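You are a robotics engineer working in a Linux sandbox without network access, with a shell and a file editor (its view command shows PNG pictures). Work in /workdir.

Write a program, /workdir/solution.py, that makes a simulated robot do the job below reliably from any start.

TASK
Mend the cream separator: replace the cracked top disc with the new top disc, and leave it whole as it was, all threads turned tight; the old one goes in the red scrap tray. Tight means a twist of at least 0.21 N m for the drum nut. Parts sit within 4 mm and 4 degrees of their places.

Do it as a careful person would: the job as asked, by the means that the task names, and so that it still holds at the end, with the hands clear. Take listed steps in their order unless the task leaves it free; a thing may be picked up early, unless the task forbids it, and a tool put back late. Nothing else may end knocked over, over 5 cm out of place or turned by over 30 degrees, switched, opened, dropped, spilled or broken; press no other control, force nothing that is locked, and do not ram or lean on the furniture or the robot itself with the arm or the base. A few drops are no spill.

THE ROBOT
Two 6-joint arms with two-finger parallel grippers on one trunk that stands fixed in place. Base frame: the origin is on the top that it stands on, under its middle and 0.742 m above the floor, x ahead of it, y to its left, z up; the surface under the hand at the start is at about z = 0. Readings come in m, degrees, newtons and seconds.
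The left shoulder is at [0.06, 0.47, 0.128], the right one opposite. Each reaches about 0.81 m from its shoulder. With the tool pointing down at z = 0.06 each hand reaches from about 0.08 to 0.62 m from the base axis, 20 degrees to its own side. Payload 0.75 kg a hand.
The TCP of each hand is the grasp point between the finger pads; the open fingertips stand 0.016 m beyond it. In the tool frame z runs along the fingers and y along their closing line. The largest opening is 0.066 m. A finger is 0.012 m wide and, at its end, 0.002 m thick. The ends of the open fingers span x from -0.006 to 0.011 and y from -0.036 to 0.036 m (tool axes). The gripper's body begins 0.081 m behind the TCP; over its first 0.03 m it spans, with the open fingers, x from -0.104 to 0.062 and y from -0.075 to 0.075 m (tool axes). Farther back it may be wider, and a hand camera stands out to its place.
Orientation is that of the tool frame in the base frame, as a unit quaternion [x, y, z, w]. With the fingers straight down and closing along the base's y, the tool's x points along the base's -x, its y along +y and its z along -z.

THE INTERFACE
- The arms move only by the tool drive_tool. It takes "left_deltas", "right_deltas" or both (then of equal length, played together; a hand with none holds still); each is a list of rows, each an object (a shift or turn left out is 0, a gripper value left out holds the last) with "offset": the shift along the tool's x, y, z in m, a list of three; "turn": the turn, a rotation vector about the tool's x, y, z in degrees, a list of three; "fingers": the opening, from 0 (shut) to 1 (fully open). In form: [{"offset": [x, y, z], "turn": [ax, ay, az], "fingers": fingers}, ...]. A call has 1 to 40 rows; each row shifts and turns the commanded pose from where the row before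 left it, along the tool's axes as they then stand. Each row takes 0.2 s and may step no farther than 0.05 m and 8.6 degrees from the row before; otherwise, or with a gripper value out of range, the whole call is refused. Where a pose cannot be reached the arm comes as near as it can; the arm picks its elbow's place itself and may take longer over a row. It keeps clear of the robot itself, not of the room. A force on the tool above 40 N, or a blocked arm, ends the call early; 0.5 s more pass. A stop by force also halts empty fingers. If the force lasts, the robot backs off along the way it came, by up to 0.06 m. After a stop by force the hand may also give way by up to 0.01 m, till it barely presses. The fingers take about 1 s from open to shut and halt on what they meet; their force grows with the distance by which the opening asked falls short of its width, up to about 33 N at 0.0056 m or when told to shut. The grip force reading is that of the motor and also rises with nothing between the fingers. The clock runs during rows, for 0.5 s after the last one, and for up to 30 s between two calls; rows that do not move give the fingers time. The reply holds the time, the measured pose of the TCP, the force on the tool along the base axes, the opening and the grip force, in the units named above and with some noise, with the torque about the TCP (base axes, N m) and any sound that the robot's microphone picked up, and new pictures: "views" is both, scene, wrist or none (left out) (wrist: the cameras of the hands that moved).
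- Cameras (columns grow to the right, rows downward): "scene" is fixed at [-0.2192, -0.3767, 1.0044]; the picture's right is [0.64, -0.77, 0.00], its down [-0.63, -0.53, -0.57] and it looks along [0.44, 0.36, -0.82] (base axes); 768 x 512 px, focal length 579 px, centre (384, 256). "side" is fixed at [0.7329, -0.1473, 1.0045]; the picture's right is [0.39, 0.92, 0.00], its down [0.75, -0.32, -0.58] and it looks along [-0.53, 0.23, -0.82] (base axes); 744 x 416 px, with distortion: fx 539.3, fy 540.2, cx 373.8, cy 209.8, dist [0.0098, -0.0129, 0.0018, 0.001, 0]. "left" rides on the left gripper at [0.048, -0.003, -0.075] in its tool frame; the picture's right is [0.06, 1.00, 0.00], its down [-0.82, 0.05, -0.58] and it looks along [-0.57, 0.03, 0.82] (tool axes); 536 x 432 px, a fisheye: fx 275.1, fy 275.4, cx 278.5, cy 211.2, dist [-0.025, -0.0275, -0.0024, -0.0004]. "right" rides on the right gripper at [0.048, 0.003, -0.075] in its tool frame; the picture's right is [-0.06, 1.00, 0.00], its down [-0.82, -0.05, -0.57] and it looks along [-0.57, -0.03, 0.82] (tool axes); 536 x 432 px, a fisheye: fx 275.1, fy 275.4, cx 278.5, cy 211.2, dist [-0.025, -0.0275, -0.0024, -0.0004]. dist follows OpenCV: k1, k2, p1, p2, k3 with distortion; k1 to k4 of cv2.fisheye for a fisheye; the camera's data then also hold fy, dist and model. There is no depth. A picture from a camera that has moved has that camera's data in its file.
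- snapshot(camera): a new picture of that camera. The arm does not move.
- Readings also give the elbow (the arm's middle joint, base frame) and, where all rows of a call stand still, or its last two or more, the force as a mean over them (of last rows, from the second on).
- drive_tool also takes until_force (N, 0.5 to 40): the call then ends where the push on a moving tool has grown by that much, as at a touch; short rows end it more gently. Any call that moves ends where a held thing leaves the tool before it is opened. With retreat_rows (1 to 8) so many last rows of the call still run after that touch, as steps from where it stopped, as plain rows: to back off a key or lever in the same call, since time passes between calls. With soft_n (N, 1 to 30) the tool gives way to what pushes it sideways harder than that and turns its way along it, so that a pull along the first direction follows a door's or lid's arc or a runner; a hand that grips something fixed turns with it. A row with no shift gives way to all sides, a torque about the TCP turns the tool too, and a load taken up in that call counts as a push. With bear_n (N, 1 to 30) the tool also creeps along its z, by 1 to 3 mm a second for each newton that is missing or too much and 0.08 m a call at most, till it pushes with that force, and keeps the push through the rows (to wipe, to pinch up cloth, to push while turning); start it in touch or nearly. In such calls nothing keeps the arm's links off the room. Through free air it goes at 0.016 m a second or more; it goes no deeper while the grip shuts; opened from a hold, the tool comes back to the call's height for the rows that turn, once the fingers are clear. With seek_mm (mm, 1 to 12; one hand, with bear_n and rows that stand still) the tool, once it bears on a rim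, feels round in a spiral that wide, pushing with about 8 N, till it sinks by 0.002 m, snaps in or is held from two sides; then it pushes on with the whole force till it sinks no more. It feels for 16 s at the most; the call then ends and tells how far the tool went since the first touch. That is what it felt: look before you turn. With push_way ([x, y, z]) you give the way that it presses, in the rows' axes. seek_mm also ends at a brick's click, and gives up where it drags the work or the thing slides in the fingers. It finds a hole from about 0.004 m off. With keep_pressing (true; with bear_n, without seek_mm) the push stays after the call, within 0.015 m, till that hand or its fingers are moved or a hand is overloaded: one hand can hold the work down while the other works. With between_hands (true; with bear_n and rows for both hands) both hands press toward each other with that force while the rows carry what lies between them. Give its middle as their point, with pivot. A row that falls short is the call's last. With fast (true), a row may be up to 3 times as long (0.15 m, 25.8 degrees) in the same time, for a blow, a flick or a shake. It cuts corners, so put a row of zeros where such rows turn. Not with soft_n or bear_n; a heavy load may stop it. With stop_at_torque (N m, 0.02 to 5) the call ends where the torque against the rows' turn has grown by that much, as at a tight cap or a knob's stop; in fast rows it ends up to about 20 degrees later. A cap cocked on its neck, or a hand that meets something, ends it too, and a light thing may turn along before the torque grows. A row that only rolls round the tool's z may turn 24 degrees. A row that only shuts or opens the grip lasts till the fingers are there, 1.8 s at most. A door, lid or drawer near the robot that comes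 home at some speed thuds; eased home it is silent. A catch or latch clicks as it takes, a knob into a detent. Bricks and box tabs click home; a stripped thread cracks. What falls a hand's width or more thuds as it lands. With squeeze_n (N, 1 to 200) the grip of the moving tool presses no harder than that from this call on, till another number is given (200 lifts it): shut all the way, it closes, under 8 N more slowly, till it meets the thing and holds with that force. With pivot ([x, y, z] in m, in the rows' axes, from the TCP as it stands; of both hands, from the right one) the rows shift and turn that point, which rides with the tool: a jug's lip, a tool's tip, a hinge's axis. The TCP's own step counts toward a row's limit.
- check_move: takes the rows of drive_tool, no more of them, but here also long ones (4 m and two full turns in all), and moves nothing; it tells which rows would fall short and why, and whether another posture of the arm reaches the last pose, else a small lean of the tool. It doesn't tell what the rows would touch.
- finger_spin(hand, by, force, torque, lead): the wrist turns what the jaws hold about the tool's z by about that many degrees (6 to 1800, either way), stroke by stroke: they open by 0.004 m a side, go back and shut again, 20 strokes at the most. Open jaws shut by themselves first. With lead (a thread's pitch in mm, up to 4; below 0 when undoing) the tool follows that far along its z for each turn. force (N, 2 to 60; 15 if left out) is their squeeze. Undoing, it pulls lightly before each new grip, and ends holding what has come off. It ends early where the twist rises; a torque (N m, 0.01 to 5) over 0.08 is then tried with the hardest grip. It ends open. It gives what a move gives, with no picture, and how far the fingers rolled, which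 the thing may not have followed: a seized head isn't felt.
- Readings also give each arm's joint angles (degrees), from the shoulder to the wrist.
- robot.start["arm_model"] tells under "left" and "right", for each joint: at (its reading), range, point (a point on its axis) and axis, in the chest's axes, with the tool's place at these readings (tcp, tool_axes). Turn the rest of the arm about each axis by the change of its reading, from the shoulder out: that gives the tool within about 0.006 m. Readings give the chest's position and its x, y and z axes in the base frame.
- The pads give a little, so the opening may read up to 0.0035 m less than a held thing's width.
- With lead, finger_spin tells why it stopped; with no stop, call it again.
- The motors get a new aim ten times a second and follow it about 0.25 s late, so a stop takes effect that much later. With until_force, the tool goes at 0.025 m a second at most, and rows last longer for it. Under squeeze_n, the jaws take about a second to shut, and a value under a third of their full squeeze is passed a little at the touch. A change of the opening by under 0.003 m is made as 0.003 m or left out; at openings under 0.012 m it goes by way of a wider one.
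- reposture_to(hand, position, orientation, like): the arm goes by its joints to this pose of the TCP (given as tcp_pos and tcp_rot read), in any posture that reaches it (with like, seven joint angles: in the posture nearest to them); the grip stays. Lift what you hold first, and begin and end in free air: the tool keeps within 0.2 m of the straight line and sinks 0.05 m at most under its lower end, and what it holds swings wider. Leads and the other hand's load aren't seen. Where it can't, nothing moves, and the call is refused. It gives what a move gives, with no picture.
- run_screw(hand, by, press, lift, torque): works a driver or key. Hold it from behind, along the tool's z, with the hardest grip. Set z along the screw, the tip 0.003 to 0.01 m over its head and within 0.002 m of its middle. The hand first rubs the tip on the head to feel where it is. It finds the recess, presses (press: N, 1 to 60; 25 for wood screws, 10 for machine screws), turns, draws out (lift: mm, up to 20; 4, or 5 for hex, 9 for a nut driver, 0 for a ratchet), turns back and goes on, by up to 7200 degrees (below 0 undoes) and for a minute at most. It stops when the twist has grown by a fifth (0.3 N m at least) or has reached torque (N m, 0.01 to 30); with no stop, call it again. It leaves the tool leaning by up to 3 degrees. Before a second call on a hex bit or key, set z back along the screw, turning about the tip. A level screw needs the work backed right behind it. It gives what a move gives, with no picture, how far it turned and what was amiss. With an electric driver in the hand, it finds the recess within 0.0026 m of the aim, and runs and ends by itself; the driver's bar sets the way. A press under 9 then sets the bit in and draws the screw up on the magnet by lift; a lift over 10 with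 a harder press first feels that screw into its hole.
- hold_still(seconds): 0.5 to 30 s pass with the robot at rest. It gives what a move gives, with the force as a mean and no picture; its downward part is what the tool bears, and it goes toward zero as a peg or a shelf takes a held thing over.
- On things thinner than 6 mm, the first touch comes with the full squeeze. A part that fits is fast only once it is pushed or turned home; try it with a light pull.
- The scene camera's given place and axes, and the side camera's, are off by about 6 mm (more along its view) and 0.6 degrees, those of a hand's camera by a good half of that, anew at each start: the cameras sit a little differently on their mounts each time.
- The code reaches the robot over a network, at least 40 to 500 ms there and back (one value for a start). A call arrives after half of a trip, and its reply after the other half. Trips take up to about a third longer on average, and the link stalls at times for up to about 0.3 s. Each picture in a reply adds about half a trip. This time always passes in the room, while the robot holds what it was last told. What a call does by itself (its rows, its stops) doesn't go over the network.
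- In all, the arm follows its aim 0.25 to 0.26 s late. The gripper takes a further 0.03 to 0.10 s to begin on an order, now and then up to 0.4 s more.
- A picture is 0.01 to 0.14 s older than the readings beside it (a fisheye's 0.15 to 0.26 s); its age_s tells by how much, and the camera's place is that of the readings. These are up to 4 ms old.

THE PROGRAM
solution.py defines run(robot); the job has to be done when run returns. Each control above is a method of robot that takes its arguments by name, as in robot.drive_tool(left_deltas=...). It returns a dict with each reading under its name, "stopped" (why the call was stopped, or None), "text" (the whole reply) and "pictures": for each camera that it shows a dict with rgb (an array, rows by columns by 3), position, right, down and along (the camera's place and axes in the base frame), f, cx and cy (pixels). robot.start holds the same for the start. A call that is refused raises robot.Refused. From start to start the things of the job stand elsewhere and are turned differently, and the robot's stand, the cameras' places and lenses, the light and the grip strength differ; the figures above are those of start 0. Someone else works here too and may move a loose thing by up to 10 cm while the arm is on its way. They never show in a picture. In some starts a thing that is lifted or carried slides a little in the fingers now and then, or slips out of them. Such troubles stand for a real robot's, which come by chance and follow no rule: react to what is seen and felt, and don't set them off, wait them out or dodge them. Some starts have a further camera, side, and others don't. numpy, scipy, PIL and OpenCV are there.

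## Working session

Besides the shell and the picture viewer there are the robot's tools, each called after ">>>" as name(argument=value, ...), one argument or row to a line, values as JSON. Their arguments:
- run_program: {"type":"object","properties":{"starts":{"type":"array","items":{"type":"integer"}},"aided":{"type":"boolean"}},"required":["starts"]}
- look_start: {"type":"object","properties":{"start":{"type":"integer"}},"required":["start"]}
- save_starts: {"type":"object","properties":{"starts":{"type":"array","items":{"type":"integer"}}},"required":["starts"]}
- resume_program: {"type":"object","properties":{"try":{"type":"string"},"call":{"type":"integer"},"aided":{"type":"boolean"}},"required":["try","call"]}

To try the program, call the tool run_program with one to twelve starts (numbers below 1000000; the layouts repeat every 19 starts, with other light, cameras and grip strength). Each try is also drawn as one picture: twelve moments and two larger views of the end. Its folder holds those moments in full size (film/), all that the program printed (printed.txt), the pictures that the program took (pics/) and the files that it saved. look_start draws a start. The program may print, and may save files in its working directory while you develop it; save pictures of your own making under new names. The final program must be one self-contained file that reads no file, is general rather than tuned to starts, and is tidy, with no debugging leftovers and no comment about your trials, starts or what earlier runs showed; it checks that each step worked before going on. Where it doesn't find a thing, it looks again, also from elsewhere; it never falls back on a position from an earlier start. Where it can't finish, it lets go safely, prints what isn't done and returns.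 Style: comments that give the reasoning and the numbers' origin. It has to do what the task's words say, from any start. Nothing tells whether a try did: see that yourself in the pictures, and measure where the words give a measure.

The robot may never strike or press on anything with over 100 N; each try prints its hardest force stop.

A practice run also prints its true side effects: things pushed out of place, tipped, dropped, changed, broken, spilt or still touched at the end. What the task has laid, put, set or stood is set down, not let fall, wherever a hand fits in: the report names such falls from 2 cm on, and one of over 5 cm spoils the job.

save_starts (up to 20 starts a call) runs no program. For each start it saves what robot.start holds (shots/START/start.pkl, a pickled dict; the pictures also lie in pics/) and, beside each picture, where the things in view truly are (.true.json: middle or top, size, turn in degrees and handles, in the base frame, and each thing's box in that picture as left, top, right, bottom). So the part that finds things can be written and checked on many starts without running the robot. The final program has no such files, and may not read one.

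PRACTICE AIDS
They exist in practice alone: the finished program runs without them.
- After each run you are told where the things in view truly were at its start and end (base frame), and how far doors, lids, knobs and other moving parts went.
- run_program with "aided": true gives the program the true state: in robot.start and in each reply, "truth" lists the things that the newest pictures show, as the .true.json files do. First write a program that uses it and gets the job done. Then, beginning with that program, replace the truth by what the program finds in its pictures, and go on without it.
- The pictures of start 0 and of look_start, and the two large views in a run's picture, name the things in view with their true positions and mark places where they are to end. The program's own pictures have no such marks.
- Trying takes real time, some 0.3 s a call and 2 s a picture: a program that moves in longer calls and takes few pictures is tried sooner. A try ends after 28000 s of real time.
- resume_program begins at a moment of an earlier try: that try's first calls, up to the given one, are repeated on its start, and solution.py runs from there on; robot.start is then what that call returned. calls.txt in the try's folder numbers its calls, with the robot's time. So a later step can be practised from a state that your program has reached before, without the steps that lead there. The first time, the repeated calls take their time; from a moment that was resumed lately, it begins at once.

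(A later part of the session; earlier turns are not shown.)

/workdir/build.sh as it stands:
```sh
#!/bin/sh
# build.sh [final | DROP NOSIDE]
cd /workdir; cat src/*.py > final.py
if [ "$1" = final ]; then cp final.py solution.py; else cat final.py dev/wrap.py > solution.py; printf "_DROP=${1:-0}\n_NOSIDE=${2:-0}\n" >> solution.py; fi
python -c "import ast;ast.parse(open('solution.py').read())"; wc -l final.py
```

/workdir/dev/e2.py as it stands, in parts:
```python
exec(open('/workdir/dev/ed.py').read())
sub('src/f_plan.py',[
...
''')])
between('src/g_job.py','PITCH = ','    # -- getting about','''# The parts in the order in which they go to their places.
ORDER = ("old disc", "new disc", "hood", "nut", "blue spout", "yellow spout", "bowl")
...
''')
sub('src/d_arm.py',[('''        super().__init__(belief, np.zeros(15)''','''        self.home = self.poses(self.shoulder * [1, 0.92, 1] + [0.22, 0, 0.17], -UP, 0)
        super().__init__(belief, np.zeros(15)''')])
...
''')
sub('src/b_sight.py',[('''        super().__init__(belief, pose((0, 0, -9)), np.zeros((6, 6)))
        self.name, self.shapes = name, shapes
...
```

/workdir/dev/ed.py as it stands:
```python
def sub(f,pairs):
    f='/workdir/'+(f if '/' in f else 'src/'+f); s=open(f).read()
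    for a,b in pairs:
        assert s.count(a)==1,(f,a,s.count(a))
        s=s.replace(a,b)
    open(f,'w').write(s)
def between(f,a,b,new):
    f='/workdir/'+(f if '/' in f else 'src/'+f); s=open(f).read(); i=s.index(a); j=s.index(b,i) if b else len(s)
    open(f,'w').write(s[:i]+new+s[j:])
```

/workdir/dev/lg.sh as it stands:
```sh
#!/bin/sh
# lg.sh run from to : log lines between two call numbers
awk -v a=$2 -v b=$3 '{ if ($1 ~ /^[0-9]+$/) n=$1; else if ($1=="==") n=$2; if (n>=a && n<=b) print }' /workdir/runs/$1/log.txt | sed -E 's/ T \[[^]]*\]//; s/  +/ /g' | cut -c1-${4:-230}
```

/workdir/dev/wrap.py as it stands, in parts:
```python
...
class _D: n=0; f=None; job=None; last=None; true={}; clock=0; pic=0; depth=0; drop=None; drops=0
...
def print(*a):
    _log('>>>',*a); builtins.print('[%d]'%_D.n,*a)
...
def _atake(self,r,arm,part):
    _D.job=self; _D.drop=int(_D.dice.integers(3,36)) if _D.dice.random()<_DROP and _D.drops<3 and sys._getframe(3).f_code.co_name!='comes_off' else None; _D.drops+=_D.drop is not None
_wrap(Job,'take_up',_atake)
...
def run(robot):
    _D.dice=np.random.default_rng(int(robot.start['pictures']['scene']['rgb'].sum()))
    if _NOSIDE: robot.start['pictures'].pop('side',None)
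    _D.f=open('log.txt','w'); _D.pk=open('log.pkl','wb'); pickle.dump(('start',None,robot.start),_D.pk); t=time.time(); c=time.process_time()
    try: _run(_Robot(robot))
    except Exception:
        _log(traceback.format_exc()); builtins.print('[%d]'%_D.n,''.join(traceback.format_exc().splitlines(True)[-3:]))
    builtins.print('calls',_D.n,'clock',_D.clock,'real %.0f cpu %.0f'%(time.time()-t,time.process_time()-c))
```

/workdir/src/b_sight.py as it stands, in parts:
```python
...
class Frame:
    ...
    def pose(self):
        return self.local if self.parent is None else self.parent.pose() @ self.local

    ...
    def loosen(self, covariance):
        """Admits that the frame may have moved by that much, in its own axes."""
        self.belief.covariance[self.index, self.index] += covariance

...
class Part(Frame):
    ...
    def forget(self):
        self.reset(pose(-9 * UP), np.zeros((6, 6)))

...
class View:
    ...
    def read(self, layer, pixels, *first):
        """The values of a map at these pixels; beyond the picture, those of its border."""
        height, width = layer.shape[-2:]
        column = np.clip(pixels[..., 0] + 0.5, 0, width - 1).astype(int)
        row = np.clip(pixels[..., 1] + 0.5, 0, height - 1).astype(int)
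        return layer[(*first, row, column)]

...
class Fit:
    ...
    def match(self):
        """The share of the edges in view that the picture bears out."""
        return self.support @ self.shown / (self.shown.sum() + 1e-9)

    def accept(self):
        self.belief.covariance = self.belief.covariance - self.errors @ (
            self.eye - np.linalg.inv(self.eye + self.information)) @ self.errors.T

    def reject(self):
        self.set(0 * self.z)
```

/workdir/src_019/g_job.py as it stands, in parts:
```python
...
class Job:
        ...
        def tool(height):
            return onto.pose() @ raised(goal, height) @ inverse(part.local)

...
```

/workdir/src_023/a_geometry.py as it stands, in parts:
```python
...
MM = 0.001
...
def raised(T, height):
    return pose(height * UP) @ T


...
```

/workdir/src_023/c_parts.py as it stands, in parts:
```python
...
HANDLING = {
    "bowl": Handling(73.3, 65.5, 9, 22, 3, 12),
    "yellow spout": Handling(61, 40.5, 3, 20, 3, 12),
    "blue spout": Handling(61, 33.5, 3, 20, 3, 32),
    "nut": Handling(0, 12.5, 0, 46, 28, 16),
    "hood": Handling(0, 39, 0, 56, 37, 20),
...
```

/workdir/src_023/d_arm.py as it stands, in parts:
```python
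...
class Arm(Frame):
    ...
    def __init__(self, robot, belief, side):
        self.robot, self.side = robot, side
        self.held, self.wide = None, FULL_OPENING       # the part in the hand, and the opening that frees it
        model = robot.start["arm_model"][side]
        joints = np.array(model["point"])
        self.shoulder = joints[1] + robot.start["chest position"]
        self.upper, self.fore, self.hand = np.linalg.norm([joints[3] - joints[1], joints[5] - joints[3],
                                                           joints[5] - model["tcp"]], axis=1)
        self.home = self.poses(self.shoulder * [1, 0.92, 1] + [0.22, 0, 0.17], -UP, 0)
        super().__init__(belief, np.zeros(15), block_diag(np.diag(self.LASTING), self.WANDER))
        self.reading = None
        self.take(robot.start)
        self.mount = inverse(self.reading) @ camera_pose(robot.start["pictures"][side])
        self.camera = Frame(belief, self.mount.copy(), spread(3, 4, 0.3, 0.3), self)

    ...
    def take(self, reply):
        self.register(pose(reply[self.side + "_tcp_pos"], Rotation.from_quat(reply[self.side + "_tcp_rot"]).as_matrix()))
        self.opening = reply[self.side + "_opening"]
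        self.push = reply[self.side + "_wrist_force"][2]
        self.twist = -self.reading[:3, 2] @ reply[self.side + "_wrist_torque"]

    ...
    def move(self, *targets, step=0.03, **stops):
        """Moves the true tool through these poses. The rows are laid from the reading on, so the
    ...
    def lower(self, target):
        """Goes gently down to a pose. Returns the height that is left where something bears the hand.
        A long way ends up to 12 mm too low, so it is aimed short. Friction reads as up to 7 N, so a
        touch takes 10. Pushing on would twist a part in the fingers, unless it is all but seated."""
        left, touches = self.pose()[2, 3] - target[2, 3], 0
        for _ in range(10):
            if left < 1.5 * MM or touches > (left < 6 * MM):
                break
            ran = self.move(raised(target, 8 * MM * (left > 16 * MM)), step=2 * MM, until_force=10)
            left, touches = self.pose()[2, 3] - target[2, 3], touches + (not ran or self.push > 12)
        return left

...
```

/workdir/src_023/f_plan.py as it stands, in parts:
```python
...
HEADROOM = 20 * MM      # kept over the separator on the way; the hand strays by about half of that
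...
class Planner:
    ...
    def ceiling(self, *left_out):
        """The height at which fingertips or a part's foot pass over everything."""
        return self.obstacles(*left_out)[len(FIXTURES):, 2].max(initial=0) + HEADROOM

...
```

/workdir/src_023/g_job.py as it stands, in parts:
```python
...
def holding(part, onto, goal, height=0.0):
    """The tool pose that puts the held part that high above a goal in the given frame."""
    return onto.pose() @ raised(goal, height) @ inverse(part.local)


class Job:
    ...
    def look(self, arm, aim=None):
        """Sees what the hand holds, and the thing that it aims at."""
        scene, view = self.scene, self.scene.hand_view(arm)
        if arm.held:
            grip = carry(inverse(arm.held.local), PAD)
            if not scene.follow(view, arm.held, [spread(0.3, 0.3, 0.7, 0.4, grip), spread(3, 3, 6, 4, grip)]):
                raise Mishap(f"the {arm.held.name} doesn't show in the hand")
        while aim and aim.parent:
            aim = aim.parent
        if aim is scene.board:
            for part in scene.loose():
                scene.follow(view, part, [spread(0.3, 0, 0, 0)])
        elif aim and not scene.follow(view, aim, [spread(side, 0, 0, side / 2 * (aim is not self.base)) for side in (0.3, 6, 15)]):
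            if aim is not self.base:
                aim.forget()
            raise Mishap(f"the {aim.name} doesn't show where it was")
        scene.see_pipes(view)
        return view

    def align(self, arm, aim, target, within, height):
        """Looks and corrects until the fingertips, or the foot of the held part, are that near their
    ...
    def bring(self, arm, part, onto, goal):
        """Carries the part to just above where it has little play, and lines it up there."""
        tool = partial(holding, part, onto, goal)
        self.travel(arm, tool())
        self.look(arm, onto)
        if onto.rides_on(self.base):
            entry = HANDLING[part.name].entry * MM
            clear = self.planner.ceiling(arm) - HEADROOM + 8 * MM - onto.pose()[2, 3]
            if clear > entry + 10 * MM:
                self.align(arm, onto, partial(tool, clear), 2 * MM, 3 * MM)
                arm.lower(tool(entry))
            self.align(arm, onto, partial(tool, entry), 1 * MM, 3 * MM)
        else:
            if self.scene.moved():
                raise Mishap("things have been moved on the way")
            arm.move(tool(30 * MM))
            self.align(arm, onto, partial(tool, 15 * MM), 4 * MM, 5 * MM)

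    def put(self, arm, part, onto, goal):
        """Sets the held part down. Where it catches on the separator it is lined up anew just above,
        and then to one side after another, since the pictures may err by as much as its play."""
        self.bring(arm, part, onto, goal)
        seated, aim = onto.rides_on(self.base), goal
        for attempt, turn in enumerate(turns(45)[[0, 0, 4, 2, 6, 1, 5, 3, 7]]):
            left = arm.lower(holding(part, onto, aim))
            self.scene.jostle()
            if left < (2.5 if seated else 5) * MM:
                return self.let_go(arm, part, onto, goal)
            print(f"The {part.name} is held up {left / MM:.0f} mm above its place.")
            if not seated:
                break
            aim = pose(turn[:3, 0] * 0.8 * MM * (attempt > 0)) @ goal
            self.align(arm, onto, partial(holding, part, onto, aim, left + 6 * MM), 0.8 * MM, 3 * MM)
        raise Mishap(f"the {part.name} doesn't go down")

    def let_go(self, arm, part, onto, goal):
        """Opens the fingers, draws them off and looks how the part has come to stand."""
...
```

```bash
cd /workdir; export OMP_NUM_THREADS=1 OPENBLAS_NUM_THREADS=1; python - <<'E'
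exec(open('/workdir/dev/ed.py').read())
between('b_sight.py','    def accept(self):','    def reject(self):','''    def accept(self):
        """Keeps the fit. Its doubt shrinks only as far as it convinces, so that a later picture can
        undo a false one. True fits mostly match by 0.7 to 0.9, false ones by less than 0.6."""
        known = np.clip((self.match() - 0.58) / 0.1, 0, 1) * (self.eye - np.linalg.inv(self.eye + self.information))
        self.belief.covariance = self.belief.covariance - self.errors @ known @ self.errors.T

''')
sub('d_arm.py',[
("ran = self.move(raised(target, 8 * MM * (left > 16 * MM)), step=2 * MM, until_force=10)",
 "ran = self.move(raised(target, min(left / 2, 8 * MM) * (left > 10 * MM)), step=2 * MM, until_force=10)"),
("""        self.reading = None
        self.take(robot.start)""","""        self.reading, self.prior = None, belief.covariance[self.index, self.index].copy()
        self.take(robot.start)"""),
])
sub('g_job.py',[
("""            if aim is not self.base:
                aim.forget()
""","""            # The separator is too heavy to have gone far, so then it is the arm that is misjudged.
            arm.loosen(arm.prior) if aim is self.base else aim.forget()
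"""),
("""            entry = HANDLING[part.name].entry * MM
            clear = self.planner.ceiling(arm) - HEADROOM + 8 * MM - onto.pose()[2, 3]
            if clear > entry + 10 * MM:
                self.align(arm, onto, partial(tool, clear), 2 * MM, 3 * MM)
                arm.lower(tool(entry))
""","""            entry = HANDLING[part.name].entry * MM
            self.align(arm, onto, partial(tool, arm.pose()[2, 3] - tool()[2, 3]), 1.5 * MM, 8 * MM)
            arm.lower(tool(entry))
"""),
("""            if left < (2.5 if seated else 5) * MM:
                return self.let_go(arm, part, onto, goal)
""","""            if left < (2.5 if seated else 5) * MM:
                # The wide parts have 2 or 3 mm of play each, which must not add up.
                if seated and HANDLING[part.name].radius:
                    self.align(arm, onto, partial(holding, part, onto, goal), 1.2 * MM, 3 * MM)
                    arm.lower(holding(part, onto, goal))
                return self.let_go(arm, part, onto, goal)
"""),
])
E
cat dev/t8.py; time python dev/t8.py 0 1 2 3 4 5 6 7 8 9 10 11 12 13 14 15 16 17 18 1003 > /tmp/o1 & python dev/t8.py -1 -2 -3 -4 -5 -6 -7 -8 -9 -10 -11 -12 -13 -14 -15 -16 -17 -18 -98989 -7777 > /tmp/o2; wait; cut -c1-170 /tmp/o1 /tmp/o2
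```

```text
exec(open('/workdir/dev/lib.py').read())
for i in map(int,sys.argv[1:]):
    r=Fake(abs(i))
    if i<0: r.start['pictures'].pop('side')
    s=Scene(r); t=time.time(); out=[]
    for n in ('base','tray','new disc'):
        p=s.parts[n]; ok=s.find(p,s.fixed_views())
        if n=='base': s.see_board(); s.moved()
        d=inverse(r.true[n])@p.pose()
        out.append('%s %s %s yaw %.1f'%(n,ok,((p.pose()[:3,3]-r.true[n][:3,3])/MM).round(0) if ok else '',(heading_of(p.pose())/DEG+90)%180-90))
    print(i,'%.0fs'%(time.time()-t),' | '.join(out),'seats',[round(heading_of(s.seats[n].pose())/DEG,1) for n in ('blue spout','yellow spout')],flush=True)
0 18s base True [ 1. -1.  0.] yaw -0.2 | tray True [ 0. -6. -0.] yaw -89.9 | new disc True [ 3. -4.  2.] yaw 1.3 seats [np.float64(109.7), np.float64(-110.0)]
1 18s base True [-1.  2. -0.] yaw -0.3 | tray True [-3.  7. -0.] yaw 88.9 | new disc True [-1.  2. -1.] yaw 0.1 seats [np.float64(109.5), np.float64(-110.2)]
2 22s base True [-5. -1. -0.] yaw -0.0 | tray True [-6. -4. -0.] yaw 89.4 | new disc True [-3. -2.  1.] yaw 0.5 seats [np.float64(109.8), np.float64(-110.0)]
3 22s base True [ 1. -5. -0.] yaw -0.0 | tray True [-2. -1.  0.] yaw 73.1 | new disc True [-1. -2. -0.] yaw -0.1 seats [np.float64(109.9), np.float64(-109.9)]
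4 20s base True [-1. -5. -0.] yaw -0.3 | tray True [-4. -9. -0.] yaw 89.7 | new disc True [-3. -8. -0.] yaw 2.3 seats [np.float64(109.9), np.float64(-110.5)]
5 21s base True [ 1. -4. -0.] yaw -0.0 | tray True [ 1. -7. -0.] yaw -89.6 | new disc True [ 2. -4. -1.] yaw 1.4 seats [np.float64(110.0), np.float64(-110.0)]
6 16s base True [-1. -3. -0.] yaw -0.6 | tray True [-5.  1. -0.] yaw 89.1 | new disc True [-1. -2. -0.] yaw -1.8 seats [np.float64(109.3), np.float64(-110.3)]
7 17s base True [ 4. -2. -0.] yaw 0.0 | tray True [ 3.  0. -0.] yaw -89.9 | new disc True [ 4. -2. -0.] yaw -1.4 seats [np.float64(109.8), np.float64(-109.9)]
8 22s base True [ 1. -3. -0.] yaw 0.1 | tray True [ 1. -7. -0.] yaw -89.6 | new disc True [ 6. -7.  1.] yaw -3.0 seats [np.float64(110.0), np.float64(-109.5)]
9 19s base True [-3. -1. -0.] yaw -0.1 | tray True [-4.  0. -0.] yaw 90.0 | new disc True [-2. -0. -0.] yaw 1.8 seats [np.float64(109.9), np.float64(-110.1)]
10 19s base True [-3.  2. -0.] yaw 0.1 | tray True [-3. -0. -0.] yaw -24.5 | new disc True [-1. -1.  1.] yaw -0.8 seats [np.float64(110.1), np.float64(-109.7)]
11 16s base True [ 0. -5. -0.] yaw -0.2 | tray True [-1. -2. -0.] yaw 89.4 | new disc True [ 4. -6.  1.] yaw 2.0 seats [np.float64(109.8), np.float64(-110.2)]
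12 19s base True [-0.  6. -0.] yaw 0.1 | tray True [-2.  2. -0.] yaw -89.5 | new disc True [-2.  4. -0.] yaw -2.3 seats [np.float64(110.0), np.float64(-109.8)]
13 18s base True [-4. -3. -0.] yaw 0.2 | tray True [ -3. -10.  -0.] yaw -89.0 | new disc True [-3. -7. -0.] yaw -0.9 seats [np.float64(110.0), np.float64(-109.7)]
14 19s base True [-8.  0. -0.] yaw 0.3 | tray True [-6. -3. -0.] yaw -89.9 | new disc True [-7. -2.  1.] yaw 1.9 seats [np.float64(110.3), np.float64(-109.7)]
15 19s base True [ 1. -1. -0.] yaw -0.3 | tray True [-1. -6. -0.] yaw 89.6 | new disc True [ 0. -4. -0.] yaw 3.1 seats [np.float64(109.5), np.float64(-110.1)]
16 21s base True [-5.  1.  0.] yaw 0.1 | tray True [-6. -2. -0.] yaw -89.6 | new disc True [-4. -2. -0.] yaw 2.6 seats [np.float64(110.0), np.float64(-109.9)]
17 22s base True [-7.  4. -0.] yaw -0.1 | tray True [-7.  5. -0.] yaw -89.9 | new disc True [-6.  3. -0.] yaw 0.7 seats [np.float64(110.0), np.float64(-110.0)]
18 17s base True [-1. -3.  0.] yaw -0.2 | tray True [-4.  1.  0.] yaw 89.9 | new disc True [-0. -4. -1.] yaw -0.0 seats [np.float64(109.8), np.float64(-110.3)]
1003 20s base True [-3.  2. -0.] yaw 0.1 | tray True [-3.  5. -0.] yaw 89.8 | new disc True [-2.  2. -1.] yaw 0.0 seats [np.float64(109.8), np.float64(-109.6)]
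-1 9s base True [-4.  4. -0.] yaw -0.3 | tray True [-8.  9. -0.] yaw 88.8 | new disc True [-6.  5. -1.] yaw -0.0 seats [np.float64(109.6), np.float64(-110.4)]
-2 8s base True [-16.  -7.  -0.] yaw -0.8 | tray True [-20.  -3.  -0.] yaw 89.1 | new disc True [-13.  -6.  -1.] yaw -0.0 seats [np.float64(109.0), np.float64(-110.7)]
-3 9s base True [ 9.  2. -0.] yaw 0.5 | tray True [10.  2. -0.] yaw 73.7 | new disc True [ 9.  0. -1.] yaw 0.0 seats [np.float64(110.5), np.float64(-109.5)]
-4 9s base True [ 4. -0. -0.] yaw -0.0 | tray True [ 4.  1. -0.] yaw 90.0 | new disc True [ 5. -2. -1.] yaw 0.0 seats [np.float64(110.1), np.float64(-110.1)]
-5 10s base True [  1. -10.  -0.] yaw -0.4 | tray True [-3. -6. -0.] yaw 89.1 | new disc True [  2. -13.  -6.] yaw 0.0 seats [np.float64(109.7), np.float64(-110.5)]
-6 10s base True [10.  5. -0.] yaw -0.1 | tray True [ 9.  8. -0.] yaw 89.9 | new disc True [10.  5. -1.] yaw 0.0 seats [np.float64(109.9), np.float64(-109.9)]
-7 10s base True [ -0. -10.   0.] yaw -0.1 | tray True [-0. -8. -0.] yaw 89.4 | new disc True [  1. -10.  -1.] yaw -0.0 seats [np.float64(109.8), np.float64(-109.9)]
-8 10s base True [-2. -7. -0.] yaw 0.2 | tray True [ -2. -10.  -0.] yaw -89.5 | new disc True [  2. -10.  -2.] yaw 0.0 seats [np.float64(110.2), np.float64(-109.5)]
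-9 11s base True [-4. -4. -0.] yaw -0.6 | tray True [-8. -1. -0.] yaw 89.3 | new disc True [-5. -4. -1.] yaw -0.0 seats [np.float64(109.4), np.float64(-110.8)]
-10 11s base True [-3.  2. -0.] yaw 0.1 | tray True [-3.  5. -0.] yaw -24.3 | new disc True [ 1.  1. -1.] yaw -0.1 seats [np.float64(110.0), np.float64(-109.8)]
-11 10s base True [ -2. -11.  -0.] yaw -0.5 | tray True [-4. -7. -0.] yaw 89.2 | new disc True [  2. -12.  -1.] yaw -0.0 seats [np.float64(109.4), np.float64(-110.5)]
-12 11s base True [-3.  9. -0.] yaw -0.1 | tray True [-4. 11. -0.] yaw 89.8 | new disc True [-3.  8. -1.] yaw 0.0 seats [np.float64(109.9), np.float64(-110.0)]
-13 10s base True [-6. -2.  0.] yaw 0.4 | tray True [-5. -9. -0.] yaw -88.7 | new disc True [-5. -7. -1.] yaw -0.0 seats [np.float64(110.2), np.float64(-109.5)]
-14 8s base True [-18.   2.  -0.] yaw -0.3 | tray True [-21.   1.  -0.] yaw 89.3 | new disc True [-17.   1.  -1.] yaw -0.0 seats [np.float64(110.0), np.float64(-110.3)]
-15 9s base True [ 3. -4. -0.] yaw -0.5 | tray True [ 0. -1. -0.] yaw 89.3 | new disc True [ 2. -4. -1.] yaw -0.0 seats [np.float64(109.7), np.float64(-110.4)]
-16 9s base True [-9. -8.  0.] yaw -0.6 | tray True [-13.  -6.  -0.] yaw 89.8 | new disc True [ -9. -10.  -7.] yaw -0.0 seats [np.float64(109.3), np.float64(-110.6)]
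-17 10s base True [-4. 10. -0.] yaw 0.1 | tray True [-4. 11. -0.] yaw -89.8 | new disc True [-3.  8. -1.] yaw -0.0 seats [np.float64(110.3), np.float64(-110.2)]
-18 7s base True [ 1. -1.  0.] yaw -0.4 | tray False  yaw 0.0 | new disc False  yaw 0.0 seats [np.float64(109.7), np.float64(-110.3)]
-98989 7s base True [ 6.  6. -0.] yaw 0.1 | tray False  yaw 0.0 | new disc False  yaw 0.0 seats [np.float64(110.0), np.float64(-109.7)]
-7777 7s base True [-3. 15. -0.] yaw 0.3 | tray False  yaw 0.0 | new disc True [-3. 14. -1.] yaw 0.0 seats [np.float64(110.1), np.float64(-109.4)]
real	6m24.074s
user	6m20.415s
sys	0m2.730s
```

```bash
cd /workdir; export OMP_NUM_THREADS=1 OPENBLAS_NUM_THREADS=1; for f in $(grep -l "slipped" runs/*/printed.txt); do r=$(dirname $f | cut -d/ -f2); for n in $(grep slipped $f | sed -E 's/^\[([0-9]+)\].*/\1/'); do echo "## $r $n $(grep "^\[$n\].*slipped" $f | cut -c1-70)"; dev/lg.sh $r $((n-1)) $((n)) 330 | grep -E "^ ?[0-9]+ [0-9]+s" | sed -E 's/F \[[^]]*\]//' ; done; done 2>&1 | cut -c1-250 | head -70
```

```text
## 019_start16 209 [209] Looking again, since the nut has slipped out of the fingers.
 209 394s l 6 d [ -0.4 -3.3 129.5] [-0.2 -0.4 -0.5] -> [391.6 235.2 69.2]  op 0.0 25.7 j 72.5 stopped in row 6 (left hand): the held thing left the tool; the commanded pose is now the measured one 
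## 019_start2 193 [193] Looking again, since the nut has slipped out of the fingers.
 192 274s r 2 d [0.2 0.7 0.9] [-0. -0.2 -0.1] -> [357.1 -59.4 195. ]  op 26.7 33.4 j -149.9 
 193 278s r 40 d [ 17.4 -30.4 1.3] [ -0.2 0.1 274. ] -> [383. -82.8 183.1]  op 0.0 24.9 j -76.1 stopped in row 12 (right hand): the held thing left the tool; the commanded pose is now the measured one 
## 019_start6 292 [292] Looking again, since the new disc has slipped out of the fingers
 292 444s r 9 d [ -15.3 0.4 -142.3] [-0. 0. -0.1] -> [ 212.2 -149.3 203.5]  op 0.0 23.7 j 6.0 stopped in row 8 (right hand): the held thing left the tool; the commanded pose is now the measured one ['heard: thud']
## 019_start6 548 [548] Looking again, since the blue spout has slipped out of the finge
 548 855s l 8 d [ -49. 6.8 -130.3] [-1.3 -0. -1.5] -> [312.6 311.2 210.6]  op 0.0 23.2 j -0.8 stopped in row 7 (left hand): the held thing left the tool; the commanded pose is now the measured one ['heard: thud']
## 023_start10101 611 [611] Looking again, since the blue spout has slipped out of the finge
 610 915s l 2 d [0 0 0] [0 0 0] 0.0 -> [267.6 320. 53.1]  op 2.4 31.7 j 29.6 
 611 917s l 5 d [ 0.9 -2.5 -29.8] [0.1 0.1 0.2] -> [263.1 322.4 75.3]  op 0.0 25.4 j 30.1 stopped in row 5 (left hand): the held thing left the tool; the commanded pose is now the measured one 
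## 023_start21212 227 [227] Looking again, since the hood has slipped out of the fingers.
 227 322s l 4 d [ -5.8 1.3 -21.3] [-0.3 -0.3 -0.1] -> [359.6 50.7 169.7]  op 15.8 0.0 j -7.7 stopped in row 4 (left hand): the held thing left the tool; the commanded pose is now the measured one 
## 023_start21212 385 [385] Looking again, since the hood has slipped out of the fingers.
 385 525s l 9 d [ -31.3 12. -148.2] [-0.1 0.1 -0.9] -> [464.2 156.1 161.9]  op 0.0 25.0 j 40.1 stopped in row 6 (left hand): the held thing left the tool; the commanded pose is now the measured one 
## 023_start21212 444 [444] Looking again, since the nut has slipped out of the fingers.
 443 600s l 2 d [0 0 0] [0 0 0] 0.0 -> [399.4 195.7 31.3]  op 27.0 32.6 j -8.2 
 444 602s l 5 d [ 1.1 0.8 -29.9] [-0.1 0. -0.1] -> [395.4 198.9 47.2]  op 0.0 25.7 j -8.1 stopped in row 5 (left hand): the held thing left the tool; the commanded pose is now the measured one 
## 023_start21212 689 [689] Looking again, since the bowl has slipped out of the fingers.
 688 962s l 2 d [0 0 0] [0 0 0] 0.0 -> [369.3 297.6 84.9]  op 1.5 33.4 j -7.3 
 689 964s l 5 d [ 1.4 5.6 -29.4] [-0. 0. -0.2] -> [366.4 299.3 104.9]  op 0.0 23.2 j -8.4 stopped in row 5 (left hand): the held thing left the tool; the commanded pose is now the measured one 
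## 023_start87878 518 [518] Looking again, since the blue spout has slipped out of the finge
 518 854s l 9 d [ 5.7 -4.5 -142.7] [-0. -0. 0.] -> [265.2 326.1 162.7]  op 0.0 26.1 j 34.2 stopped in row 6 (left hand): the held thing left the tool; the commanded pose is now the measured one 
```

```bash
cd /workdir; python - <<'E'
exec(open('/workdir/dev/ed.py').read())
sub('dev/wrap.py',[("    if _NOSIDE: robot.start['pictures'].pop('side',None)\n","    if _D.dice.random()<_NOSIDE: robot.start['pictures'].pop('side',None); builtins.print('NO SIDE')\n"),
("_D.drop=int(_D.dice.integers(3,36))","_D.drop=int(_D.dice.integers(6,30))")])
E
./build.sh 0.25 0.5
```

```text
1585 final.py
```

>>> run_program(
  starts=[32323,8123,4120,6001,9042,43434,54545,76767,98989,654321,7777,18],
  aided=true,
)

```text
start 32323: the program ran to its end; ended at 912 s after 582 calls; force stops 0; side effects: none; picture: runs/024_start32323/film.png
truly, at the start (base frame, m): new top disc middle [0.19, -0.142, 0.029], turned 28.0 degrees; skim milk spout middle [0.296, 0.02, 0.102], turned 110.0 degrees; cream spout middle [0.296, -0.029, 0.139], turned -110.0 degrees; milk bowl middle [0.305, -0.005, 0.193], turned -90.0 degrees; scrap top [0.22, -0.3, 0.016], turned -90.0 degrees; red scrap tray middle [0.22, -0.3, 0.026], turned -90.0 degrees; separator base middle [0.305, -0.005, 0.084], turned -90.0 degrees; separator leaflet middle [0.585, 0.237, 0.133], turned -91.0 degrees; separator board middle [0.305, -0.005, 0.006], turned -90.0 degrees
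truly, at the end (base frame, m): new top disc middle [0.306, -0.005, 0.119], turned 12.0 degrees; skim milk spout middle [0.296, 0.019, 0.102], turned 110.0 degrees; cream spout middle [0.298, -0.029, 0.139], turned -110.0 degrees; milk bowl middle [0.305, -0.004, 0.193], turned -85.0 degrees; cracked top disc middle [0.222, -0.299, 0.033], turned -91.0 degrees; scrap top [0.221, -0.299, 0.016], turned -90.0 degrees; red scrap tray middle [0.221, -0.299, 0.026], turned -90.0 degrees; separator leaflet middle [0.585, 0.237, 0.133], turned -91.0 degrees
NO SIDE
[64] DROP yellow spout 1 of 6
[66] Looking again, since the yellow spout has slipped out of the fingers.
[74] Looking again, since the yellow spout points another way.
[229] DROP hood 3 of 6
[231] Looking again, since the hood has slipped out of the fingers.
[582] The separator is mended.
calls 582 clock 911.6 real 1364 cpu 98

start 8123: the program ran to its end; ended at 1099 s after 621 calls; force stops 0; side effects: none; picture: runs/024_start8123/film.png
truly, at the start (base frame, m): new top disc middle [0.176, -0.189, 0.024], turned -19.0 degrees; skim milk spout middle [0.346, -0.031, 0.102], turned 110.0 degrees; cream spout middle [0.346, -0.079, 0.139], turned -110.0 degrees; milk bowl middle [0.355, -0.055, 0.193], turned -90.0 degrees; scrap top [0.316, -0.266, 0.016], turned -24.0 degrees; red scrap tray middle [0.316, -0.266, 0.026], turned -24.0 degrees; separator base middle [0.355, -0.055, 0.084], turned -90.0 degrees
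truly, at the end (base frame, m): skim milk spout middle [0.347, -0.031, 0.102], turned 110.0 degrees; cream spout middle [0.347, -0.08, 0.139], turned -110.0 degrees; milk bowl middle [0.355, -0.055, 0.193], turned -105.0 degrees; cracked top disc middle [0.318, -0.265, 0.033], turned -120.0 degrees; scrap top [0.316, -0.266, 0.016], turned -25.0 degrees; red scrap tray middle [0.316, -0.266, 0.026], turned -25.0 degrees
[362] DROP nut 4 of 9
[364] Looking again, since the nut has slipped out of the fingers.
[621] The separator is mended.
calls 621 clock 1098.7 real 1597 cpu 127

start 4120: the program ran to its end; ended at 1077 s after 691 calls; force stops 0; side effects: none; picture: runs/024_start4120/film.png
truly, at the start (base frame, m): new top disc middle [0.204, -0.11, 0.029], turned 123.0 degrees; skim milk spout middle [0.346, 0.069, 0.102], turned 110.0 degrees; cream spout middle [0.346, 0.021, 0.139], turned -110.0 degrees; milk bowl middle [0.355, 0.045, 0.193], turned -90.0 degrees; scrap top [0.27, -0.25, 0.016], turned -90.0 degrees; red scrap tray middle [0.27, -0.25, 0.026], turned -90.0 degrees; separator leaflet middle [0.625, 0.265, 0.133], turned -90.0 degrees
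truly, at the end (base frame, m): new top disc middle [0.357, 0.044, 0.119], turned 128.0 degrees; skim milk spout middle [0.347, 0.069, 0.102], turned 110.0 degrees; cream spout middle [0.346, 0.02, 0.139], turned -110.0 degrees; milk bowl middle [0.355, 0.044, 0.193], turned -124.0 degrees; cracked top disc middle [0.269, -0.25, 0.033], turned -122.0 degrees; scrap top [0.27, -0.25, 0.016], turned -90.0 degrees; red scrap tray middle [0.27, -0.25, 0.026], turned -90.0 degrees; separator leaflet middle [0.625, 0.265, 0.133], turned -90.0 degrees
NO SIDE
[90] DROP blue spout 1 of 9
[92] Looking again, since the blue spout has slipped out of the fingers.
[226] DROP hood 2 of 4
[228] Looking again, since the hood has slipped out of the fingers.
[349] The new disc is held up 7 mm above its place.
[421] The hood is held up 12 mm above its place.
[647] DROP bowl 8 of 9
[649] Looking again, since the bowl has slipped out of the fingers.
[691] The separator is mended.
calls 691 clock 1076.5 real 1618 cpu 116

start 6001: the program ran to its end; ended at 1116 s after 587 calls; force stops 0; side effects: none; picture: runs/024_start6001/film.png
truly, at the start (base frame, m): new top disc middle [0.204, -0.11, 0.029], turned 123.0 degrees; skim milk spout middle [0.346, 0.069, 0.102], turned 110.0 degrees; cream spout middle [0.346, 0.021, 0.139], turned -110.0 degrees; milk bowl middle [0.355, 0.045, 0.193], turned -90.0 degrees; scrap top [0.27, -0.25, 0.016], turned -90.0 degrees; red scrap tray middle [0.27, -0.25, 0.026], turned -90.0 degrees; separator leaflet middle [0.625, 0.265, 0.133], turned -90.0 degrees
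truly, at the end (base frame, m): new top disc middle [0.356, 0.046, 0.119], turned 76.0 degrees; skim milk spout middle [0.347, 0.07, 0.102], turned 110.0 degrees; cream spout middle [0.347, 0.021, 0.139], turned -110.0 degrees; milk bowl middle [0.355, 0.045, 0.193], turned -91.0 degrees; cracked top disc middle [0.27, -0.25, 0.033], turned -94.0 degrees; scrap top [0.27, -0.25, 0.016], turned -90.0 degrees; red scrap tray middle [0.27, -0.25, 0.026], turned -90.0 degrees; separator leaflet middle [0.625, 0.265, 0.133], turned -90.0 degrees
NO SIDE
[91] DROP blue spout 6 of 9
[93] Looking again, since the blue spout has slipped out of the fingers.
[275] DROP new disc 8 of 9
[277] Looking again, since the new disc has slipped out of the fingers.
[587] The separator is mended.
calls 587 clock 1116.0 real 1604 cpu 98

start 9042: the program ran to its end; ended at 1147 s after 627 calls; force stops 0; side effects: none; picture: runs/024_start9042/film.png
truly, at the start (base frame, m): new top disc middle [0.253, -0.141, 0.029], turned 93.0 degrees; skim milk spout middle [0.346, 0.069, 0.102], turned 110.0 degrees; cream spout middle [0.346, 0.021, 0.139], turned -110.0 degrees; milk bowl middle [0.355, 0.045, 0.193], turned -90.0 degrees; scrap top [0.27, -0.25, 0.016], turned -90.0 degrees; red scrap tray middle [0.27, -0.25, 0.026], turned -90.0 degrees
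truly, at the end (base frame, m): new top disc middle [0.355, 0.045, 0.119], turned 80.0 degrees; skim milk spout middle [0.346, 0.069, 0.102], turned 110.0 degrees; cream spout middle [0.346, 0.02, 0.139], turned -110.0 degrees; milk bowl middle [0.355, 0.044, 0.193], turned -91.0 degrees; cracked top disc middle [0.273, -0.248, 0.033], turned -122.0 degrees; scrap top [0.27, -0.25, 0.016], turned -90.0 degrees; red scrap tray middle [0.27, -0.25, 0.026], turned -90.0 degrees; separator leaflet middle [0.627, 0.26, 0.133], turned -90.0 degrees
NO SIDE
[68] DROP yellow spout 4 of 6
[70] Looking again, since the yellow spout has slipped out of the fingers.
[93] DROP blue spout 4 of 9
[95] Looking again, since the blue spout has slipped out of the fingers.
[217] DROP hood 1 of 2
[219] Looking again, since the hood has slipped out of the fingers.
[627] The separator is mended.
calls 627 clock 1146.8 real 1556 cpu 99

start 43434: the program ran to its end; ended at 1126 s after 663 calls; force stops 0; side effects: cs skim was dropped, not set down; cs nut was dropped, not set down; picture: runs/024_start43434/film.png
truly, at the start (base frame, m): new top disc middle [0.127, -0.125, 0.024], turned 156.0 degrees; skim milk spout middle [0.296, 0.02, 0.102], turned 110.0 degrees; cream spout middle [0.296, -0.029, 0.139], turned -110.0 degrees; milk bowl middle [0.305, -0.005, 0.193], turned -90.0 degrees; scrap top [0.22, -0.3, 0.016], turned -90.0 degrees; red scrap tray middle [0.22, -0.3, 0.026], turned -90.0 degrees; separator base middle [0.305, -0.005, 0.084], turned -90.0 degrees; separator board middle [0.305, -0.005, 0.006], turned -90.0 degrees; separator leaflet middle [0.575, 0.215, 0.133], turned -90.0 degrees
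truly, at the end (base frame, m): new top disc middle [0.304, -0.004, 0.119], turned 118.0 degrees; skim milk spout middle [0.295, 0.02, 0.102], turned 110.0 degrees; cream spout middle [0.295, -0.029, 0.139], turned -110.0 degrees; milk bowl middle [0.303, -0.005, 0.193], turned -91.0 degrees; cracked top disc middle [0.221, -0.299, 0.033], turned -105.0 degrees; scrap top [0.22, -0.3, 0.016], turned -90.0 degrees; red scrap tray middle [0.22, -0.3, 0.026], turned -90.0 degrees; separator leaflet middle [0.575, 0.215, 0.133], turned -90.0 degrees
NO SIDE
[100] DROP blue spout 3 of 6
[102] Looking again, since the blue spout has slipped out of the fingers.
[188] DROP nut 2 of 11
[190] Looking again, since the nut has slipped out of the fingers.
[365] Looking again, since the nut has slipped out of the fingers.
[396] Looking again, since the grip on the nut reads 0.0 mm.
[583] Looking again, since the yellow spout has slipped out of the fingers.
[663] The separator is mended.
calls 663 clock 1125.6 real 1617 cpu 112

start 54545: the program ran to its end; ended at 225 s after 101 calls; force stops 0; side effects: none; picture: runs/024_start54545/film.png
truly, at the start (base frame, m): new top disc middle [0.232, -0.192, 0.029], turned -169.0 degrees; skim milk spout middle [0.346, -0.031, 0.102], turned 110.0 degrees; cream spout middle [0.346, -0.079, 0.139], turned -110.0 degrees; milk bowl middle [0.355, -0.055, 0.193], turned -90.0 degrees; scrap top [0.27, -0.35, 0.016], turned -90.0 degrees; red scrap tray middle [0.27, -0.35, 0.026], turned -90.0 degrees; separator base middle [0.355, -0.055, 0.084], turned -90.0 degrees; separator board middle [0.355, -0.055, 0.006], turned -90.0 degrees
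truly, at the end (base frame, m): new top disc middle [0.232, -0.192, 0.029], turned -169.0 degrees; drum hood middle [0.355, -0.055, 0.123], turned -90.0 degrees; skim milk spout middle [0.345, -0.029, 0.102], turned 112.0 degrees; cream spout middle [0.347, -0.076, 0.139], turned -110.0 degrees; milk bowl middle [0.465, -0.106, 0.081], turned -114.0 degrees; drum nut middle [0.355, -0.055, 0.15], turned -90.0 degrees; scrap top [0.27, -0.35, 0.016], turned -90.0 degrees; red scrap tray middle [0.27, -0.35, 0.026], turned -90.0 degrees
NO SIDE
[35] DROP bowl 2 of 11
[40] Looking again, since the bowl has slipped out of the fingers.
[68] Looking again, since the base doesn't show where it was.
[78] Looking again, since the base doesn't show where it was.
[84] Looking again, since the base doesn't show where it was.
[90] Looking again, since the base doesn't show where it was.
[97] Looking again, since the base doesn't show where it was.
[101] Not done, as these aren't in place: old disc, new disc, nut, bowl.
calls 101 clock 224.8 real 396 cpu 76

start 76767: the program ran to its end; ended at 585 s after 370 calls; force stops 1, the hardest at 40 N; side effects: cs worn was dropped, not set down; picture: runs/024_start76767/film.png
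truly, at the start (base frame, m): new top disc middle [0.229, 0.048, 0.029], turned 121.0 degrees; skim milk spout middle [0.346, 0.069, 0.102], turned 110.0 degrees; cream spout middle [0.346, 0.021, 0.139], turned -110.0 degrees; milk bowl middle [0.355, 0.045, 0.193], turned -90.0 degrees; scrap top [0.27, -0.25, 0.016], turned -90.0 degrees; red scrap tray middle [0.27, -0.25, 0.026], turned -90.0 degrees; separator leaflet middle [0.627, 0.283, 0.133], turned -89.0 degrees
truly, at the end (base frame, m): new top disc middle [0.265, -0.078, 0.029], turned 128.0 degrees; drum hood middle [0.463, 0.145, 0.033], turned -33.0 degrees; skim milk spout middle [0.251, 0.259, 0.032], turned 120.0 degrees; cream spout middle [0.418, -0.267, 0.036], turned -119.0 degrees; milk bowl middle [0.418, 0.341, 0.05], turned -30.0 degrees; drum nut middle [0.397, 0.187, 0.018], turned 74.0 degrees; cracked top disc middle [0.272, -0.248, 0.033], turned -100.0 degrees; scrap top [0.27, -0.25, 0.016], turned -90.0 degrees; red scrap tray middle [0.27, -0.25, 0.026], turned -90.0 degrees; separator leaflet middle [0.627, 0.283, 0.133], turned -89.0 degrees
NO SIDE
[263] DROP old disc 11 of 12
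[265] Looking again, since the old disc has slipped out of the fingers.
[308] The old disc is held up 19 mm above its place.
[308] Looking again, since the old disc doesn't go down.
[321] The old disc is held up 19 mm above its place.
[321] Looking again, since the old disc doesn't go down.
[335] The old disc is held up 15 mm above its place.
[335] Looking again, since the old disc doesn't go down.
[347] The old disc is held up 19 mm above its place.
[347] Looking again, since the old disc doesn't go down.
[358] The old disc is held up 19 mm above its place.
[358] Looking again, since the old disc doesn't go down.
[370] Not done, as these aren't in place: old disc, new disc, hood, nut, blue spout, yellow spout, bowl.
calls 370 clock 584.9 real 917 cpu 84

start 98989: the program ran to its end; ended at 1277 s after 849 calls; force stops 0; side effects: none; picture: runs/024_start98989/film.png
truly, at the start (base frame, m): new top disc middle [0.329, -0.228, 0.029], turned -87.0 degrees; skim milk spout middle [0.346, -0.03, 0.102], turned 110.0 degrees; cream spout middle [0.346, -0.079, 0.139], turned -110.0 degrees; milk bowl middle [0.355, -0.055, 0.193], turned -90.0 degrees; scrap top [0.27, -0.35, 0.016], turned -90.0 degrees; red scrap tray middle [0.27, -0.35, 0.026], turned -90.0 degrees; separator base middle [0.355, -0.055, 0.084], turned -90.0 degrees; separator board middle [0.355, -0.055, 0.006], turned -90.0 degrees
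truly, at the end (base frame, m): drum hood middle [0.355, -0.055, 0.123], turned -76.0 degrees; skim milk spout middle [0.345, -0.03, 0.102], turned 111.0 degrees; cream spout middle [0.345, -0.08, 0.139], turned -110.0 degrees; milk bowl middle [0.379, -0.167, 0.08], turned -111.0 degrees; drum nut middle [0.355, -0.055, 0.15], turned 38.0 degrees; cracked top disc middle [0.272, -0.349, 0.033], turned -121.0 degrees; scrap top [0.27, -0.35, 0.016], turned -90.0 degrees; red scrap tray middle [0.27, -0.35, 0.026], turned -90.0 degrees
[209] DROP nut 3 of 6
[211] Looking again, since the nut has slipped out of the fingers.
[380] DROP nut 11 of 22
[382] Looking again, since the nut has slipped out of the fingers.
[420] Looking again, since the nut needs another grip.
[658] DROP bowl 7 of 11
[660] Looking again, since the bowl has slipped out of the fingers.
[707] The yellow spout is held up 9 mm above its place.
[746] Looking again, since the bowl doesn't show where it was.
[759] Looking again, since the base doesn't show where it was.
[765] Looking again, since the base doesn't show where it was.
[795] Looking again, since the right hand doesn't get to its place.
[811] Looking again, since the grip on the bowl reads 0.0 mm.
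[847] Looking again, since the bowl isn't found.
[849] Not done, as these aren't in place: bowl.
calls 849 clock 1277.0 real 1924 cpu 231

start 654321: the program ran to its end; ended at 982 s after 686 calls; force stops 0; side effects: none; picture: runs/024_start654321/film.png
truly, at the start (base frame, m): new top disc middle [0.329, -0.228, 0.029], turned -87.0 degrees; skim milk spout middle [0.346, -0.03, 0.102], turned 110.0 degrees; cream spout middle [0.346, -0.079, 0.139], turned -110.0 degrees; milk bowl middle [0.355, -0.055, 0.193], turned -90.0 degrees; scrap top [0.27, -0.35, 0.016], turned -90.0 degrees; red scrap tray middle [0.27, -0.35, 0.026], turned -90.0 degrees; separator base middle [0.355, -0.055, 0.084], turned -90.0 degrees
truly, at the end (base frame, m): drum hood middle [0.355, -0.054, 0.123], turned -77.0 degrees; skim milk spout middle [0.347, -0.029, 0.102], turned 110.0 degrees; cream spout middle [0.347, -0.078, 0.139], turned -110.0 degrees; milk bowl middle [0.357, -0.053, 0.193], turned -87.0 degrees; drum nut middle [0.355, -0.054, 0.15], turned -139.0 degrees; cracked top disc middle [0.271, -0.35, 0.033], turned -121.0 degrees; scrap top [0.27, -0.35, 0.016], turned -90.0 degrees; red scrap tray middle [0.27, -0.35, 0.026], turned -90.0 degrees
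[507] DROP blue spout 4 of 12
[509] Looking again, since the blue spout has slipped out of the fingers.
[518] Looking again, since the blue spout points another way.
[634] DROP bowl 1 of 2
[636] Looking again, since the bowl has slipped out of the fingers.
[686] The separator is mended.
calls 686 clock 982.2 real 1497 cpu 142

start 7777: the program ran to its end; ended at 992 s after 673 calls; force stops 0; side effects: none; picture: runs/024_start7777/film.png
truly, at the start (base frame, m): new top disc middle [0.214, -0.145, 0.029], turned 161.0 degrees; skim milk spout middle [0.346, -0.031, 0.102], turned 110.0 degrees; cream spout middle [0.346, -0.079, 0.139], turned -110.0 degrees; milk bowl middle [0.355, -0.055, 0.193], turned -90.0 degrees; scrap top [0.27, -0.35, 0.016], turned -90.0 degrees; red scrap tray middle [0.27, -0.35, 0.026], turned -90.0 degrees; separator base middle [0.355, -0.055, 0.084], turned -90.0 degrees
truly, at the end (base frame, m): drum hood middle [0.355, -0.053, 0.123], turned -121.0 degrees; skim milk spout middle [0.347, -0.03, 0.102], turned 110.0 degrees; cream spout middle [0.346, -0.078, 0.139], turned -110.0 degrees; milk bowl middle [0.355, -0.054, 0.193], turned -90.0 degrees; drum nut middle [0.355, -0.054, 0.15], turned -137.0 degrees; cracked top disc middle [0.271, -0.349, 0.033], turned -126.0 degrees; scrap top [0.27, -0.35, 0.016], turned -90.0 degrees; red scrap tray middle [0.27, -0.35, 0.026], turned -90.0 degrees
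[234] DROP hood 1 of 6
[236] Looking again, since the hood has slipped out of the fingers.
[259] DROP old disc 4 of 6
[261] Looking again, since the old disc has slipped out of the fingers.
[326] DROP new disc 8 of 9
[328] Looking again, since the new disc has slipped out of the fingers.
[673] The separator is mended.
calls 673 clock 992.1 real 1551 cpu 129

start 18: the program ran to its end; ended at 986 s after 679 calls; force stops 0; side effects: none; picture: runs/024_start18/film.png
truly, at the start (base frame, m): new top disc middle [0.329, -0.228, 0.029], turned -87.0 degrees; skim milk spout middle [0.346, -0.03, 0.102], turned 110.0 degrees; cream spout middle [0.346, -0.079, 0.139], turned -110.0 degrees; milk bowl middle [0.355, -0.055, 0.193], turned -90.0 degrees; scrap top [0.27, -0.35, 0.016], turned -90.0 degrees; red scrap tray middle [0.27, -0.35, 0.026], turned -90.0 degrees; separator base middle [0.355, -0.055, 0.084], turned -90.0 degrees; separator board middle [0.355, -0.055, 0.006], turned -90.0 degrees
truly, at the end (base frame, m): new top disc middle [0.356, -0.055, 0.119], turned -74.0 degrees; drum hood middle [0.356, -0.055, 0.123], turned -90.0 degrees; skim milk spout middle [0.347, -0.03, 0.102], turned 110.0 degrees; cream spout middle [0.346, -0.079, 0.139], turned -109.0 degrees; milk bowl middle [0.356, -0.055, 0.193], turned -91.0 degrees; drum nut middle [0.355, -0.055, 0.15], turned 131.0 degrees; cracked top disc middle [0.271, -0.35, 0.033], turned -126.0 degrees; scrap top [0.27, -0.35, 0.016], turned -90.0 degrees; red scrap tray middle [0.27, -0.35, 0.026], turned -90.0 degrees
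NO SIDE
[57] DROP yellow spout 2 of 3
[59] Looking again, since the yellow spout has slipped out of the fingers.
[272] DROP old disc 5 of 6
[274] Looking again, since the old disc has slipped out of the fingers.
[679] The separator is mended.
calls 679 clock 986.5 real 1509 cpu 109
```

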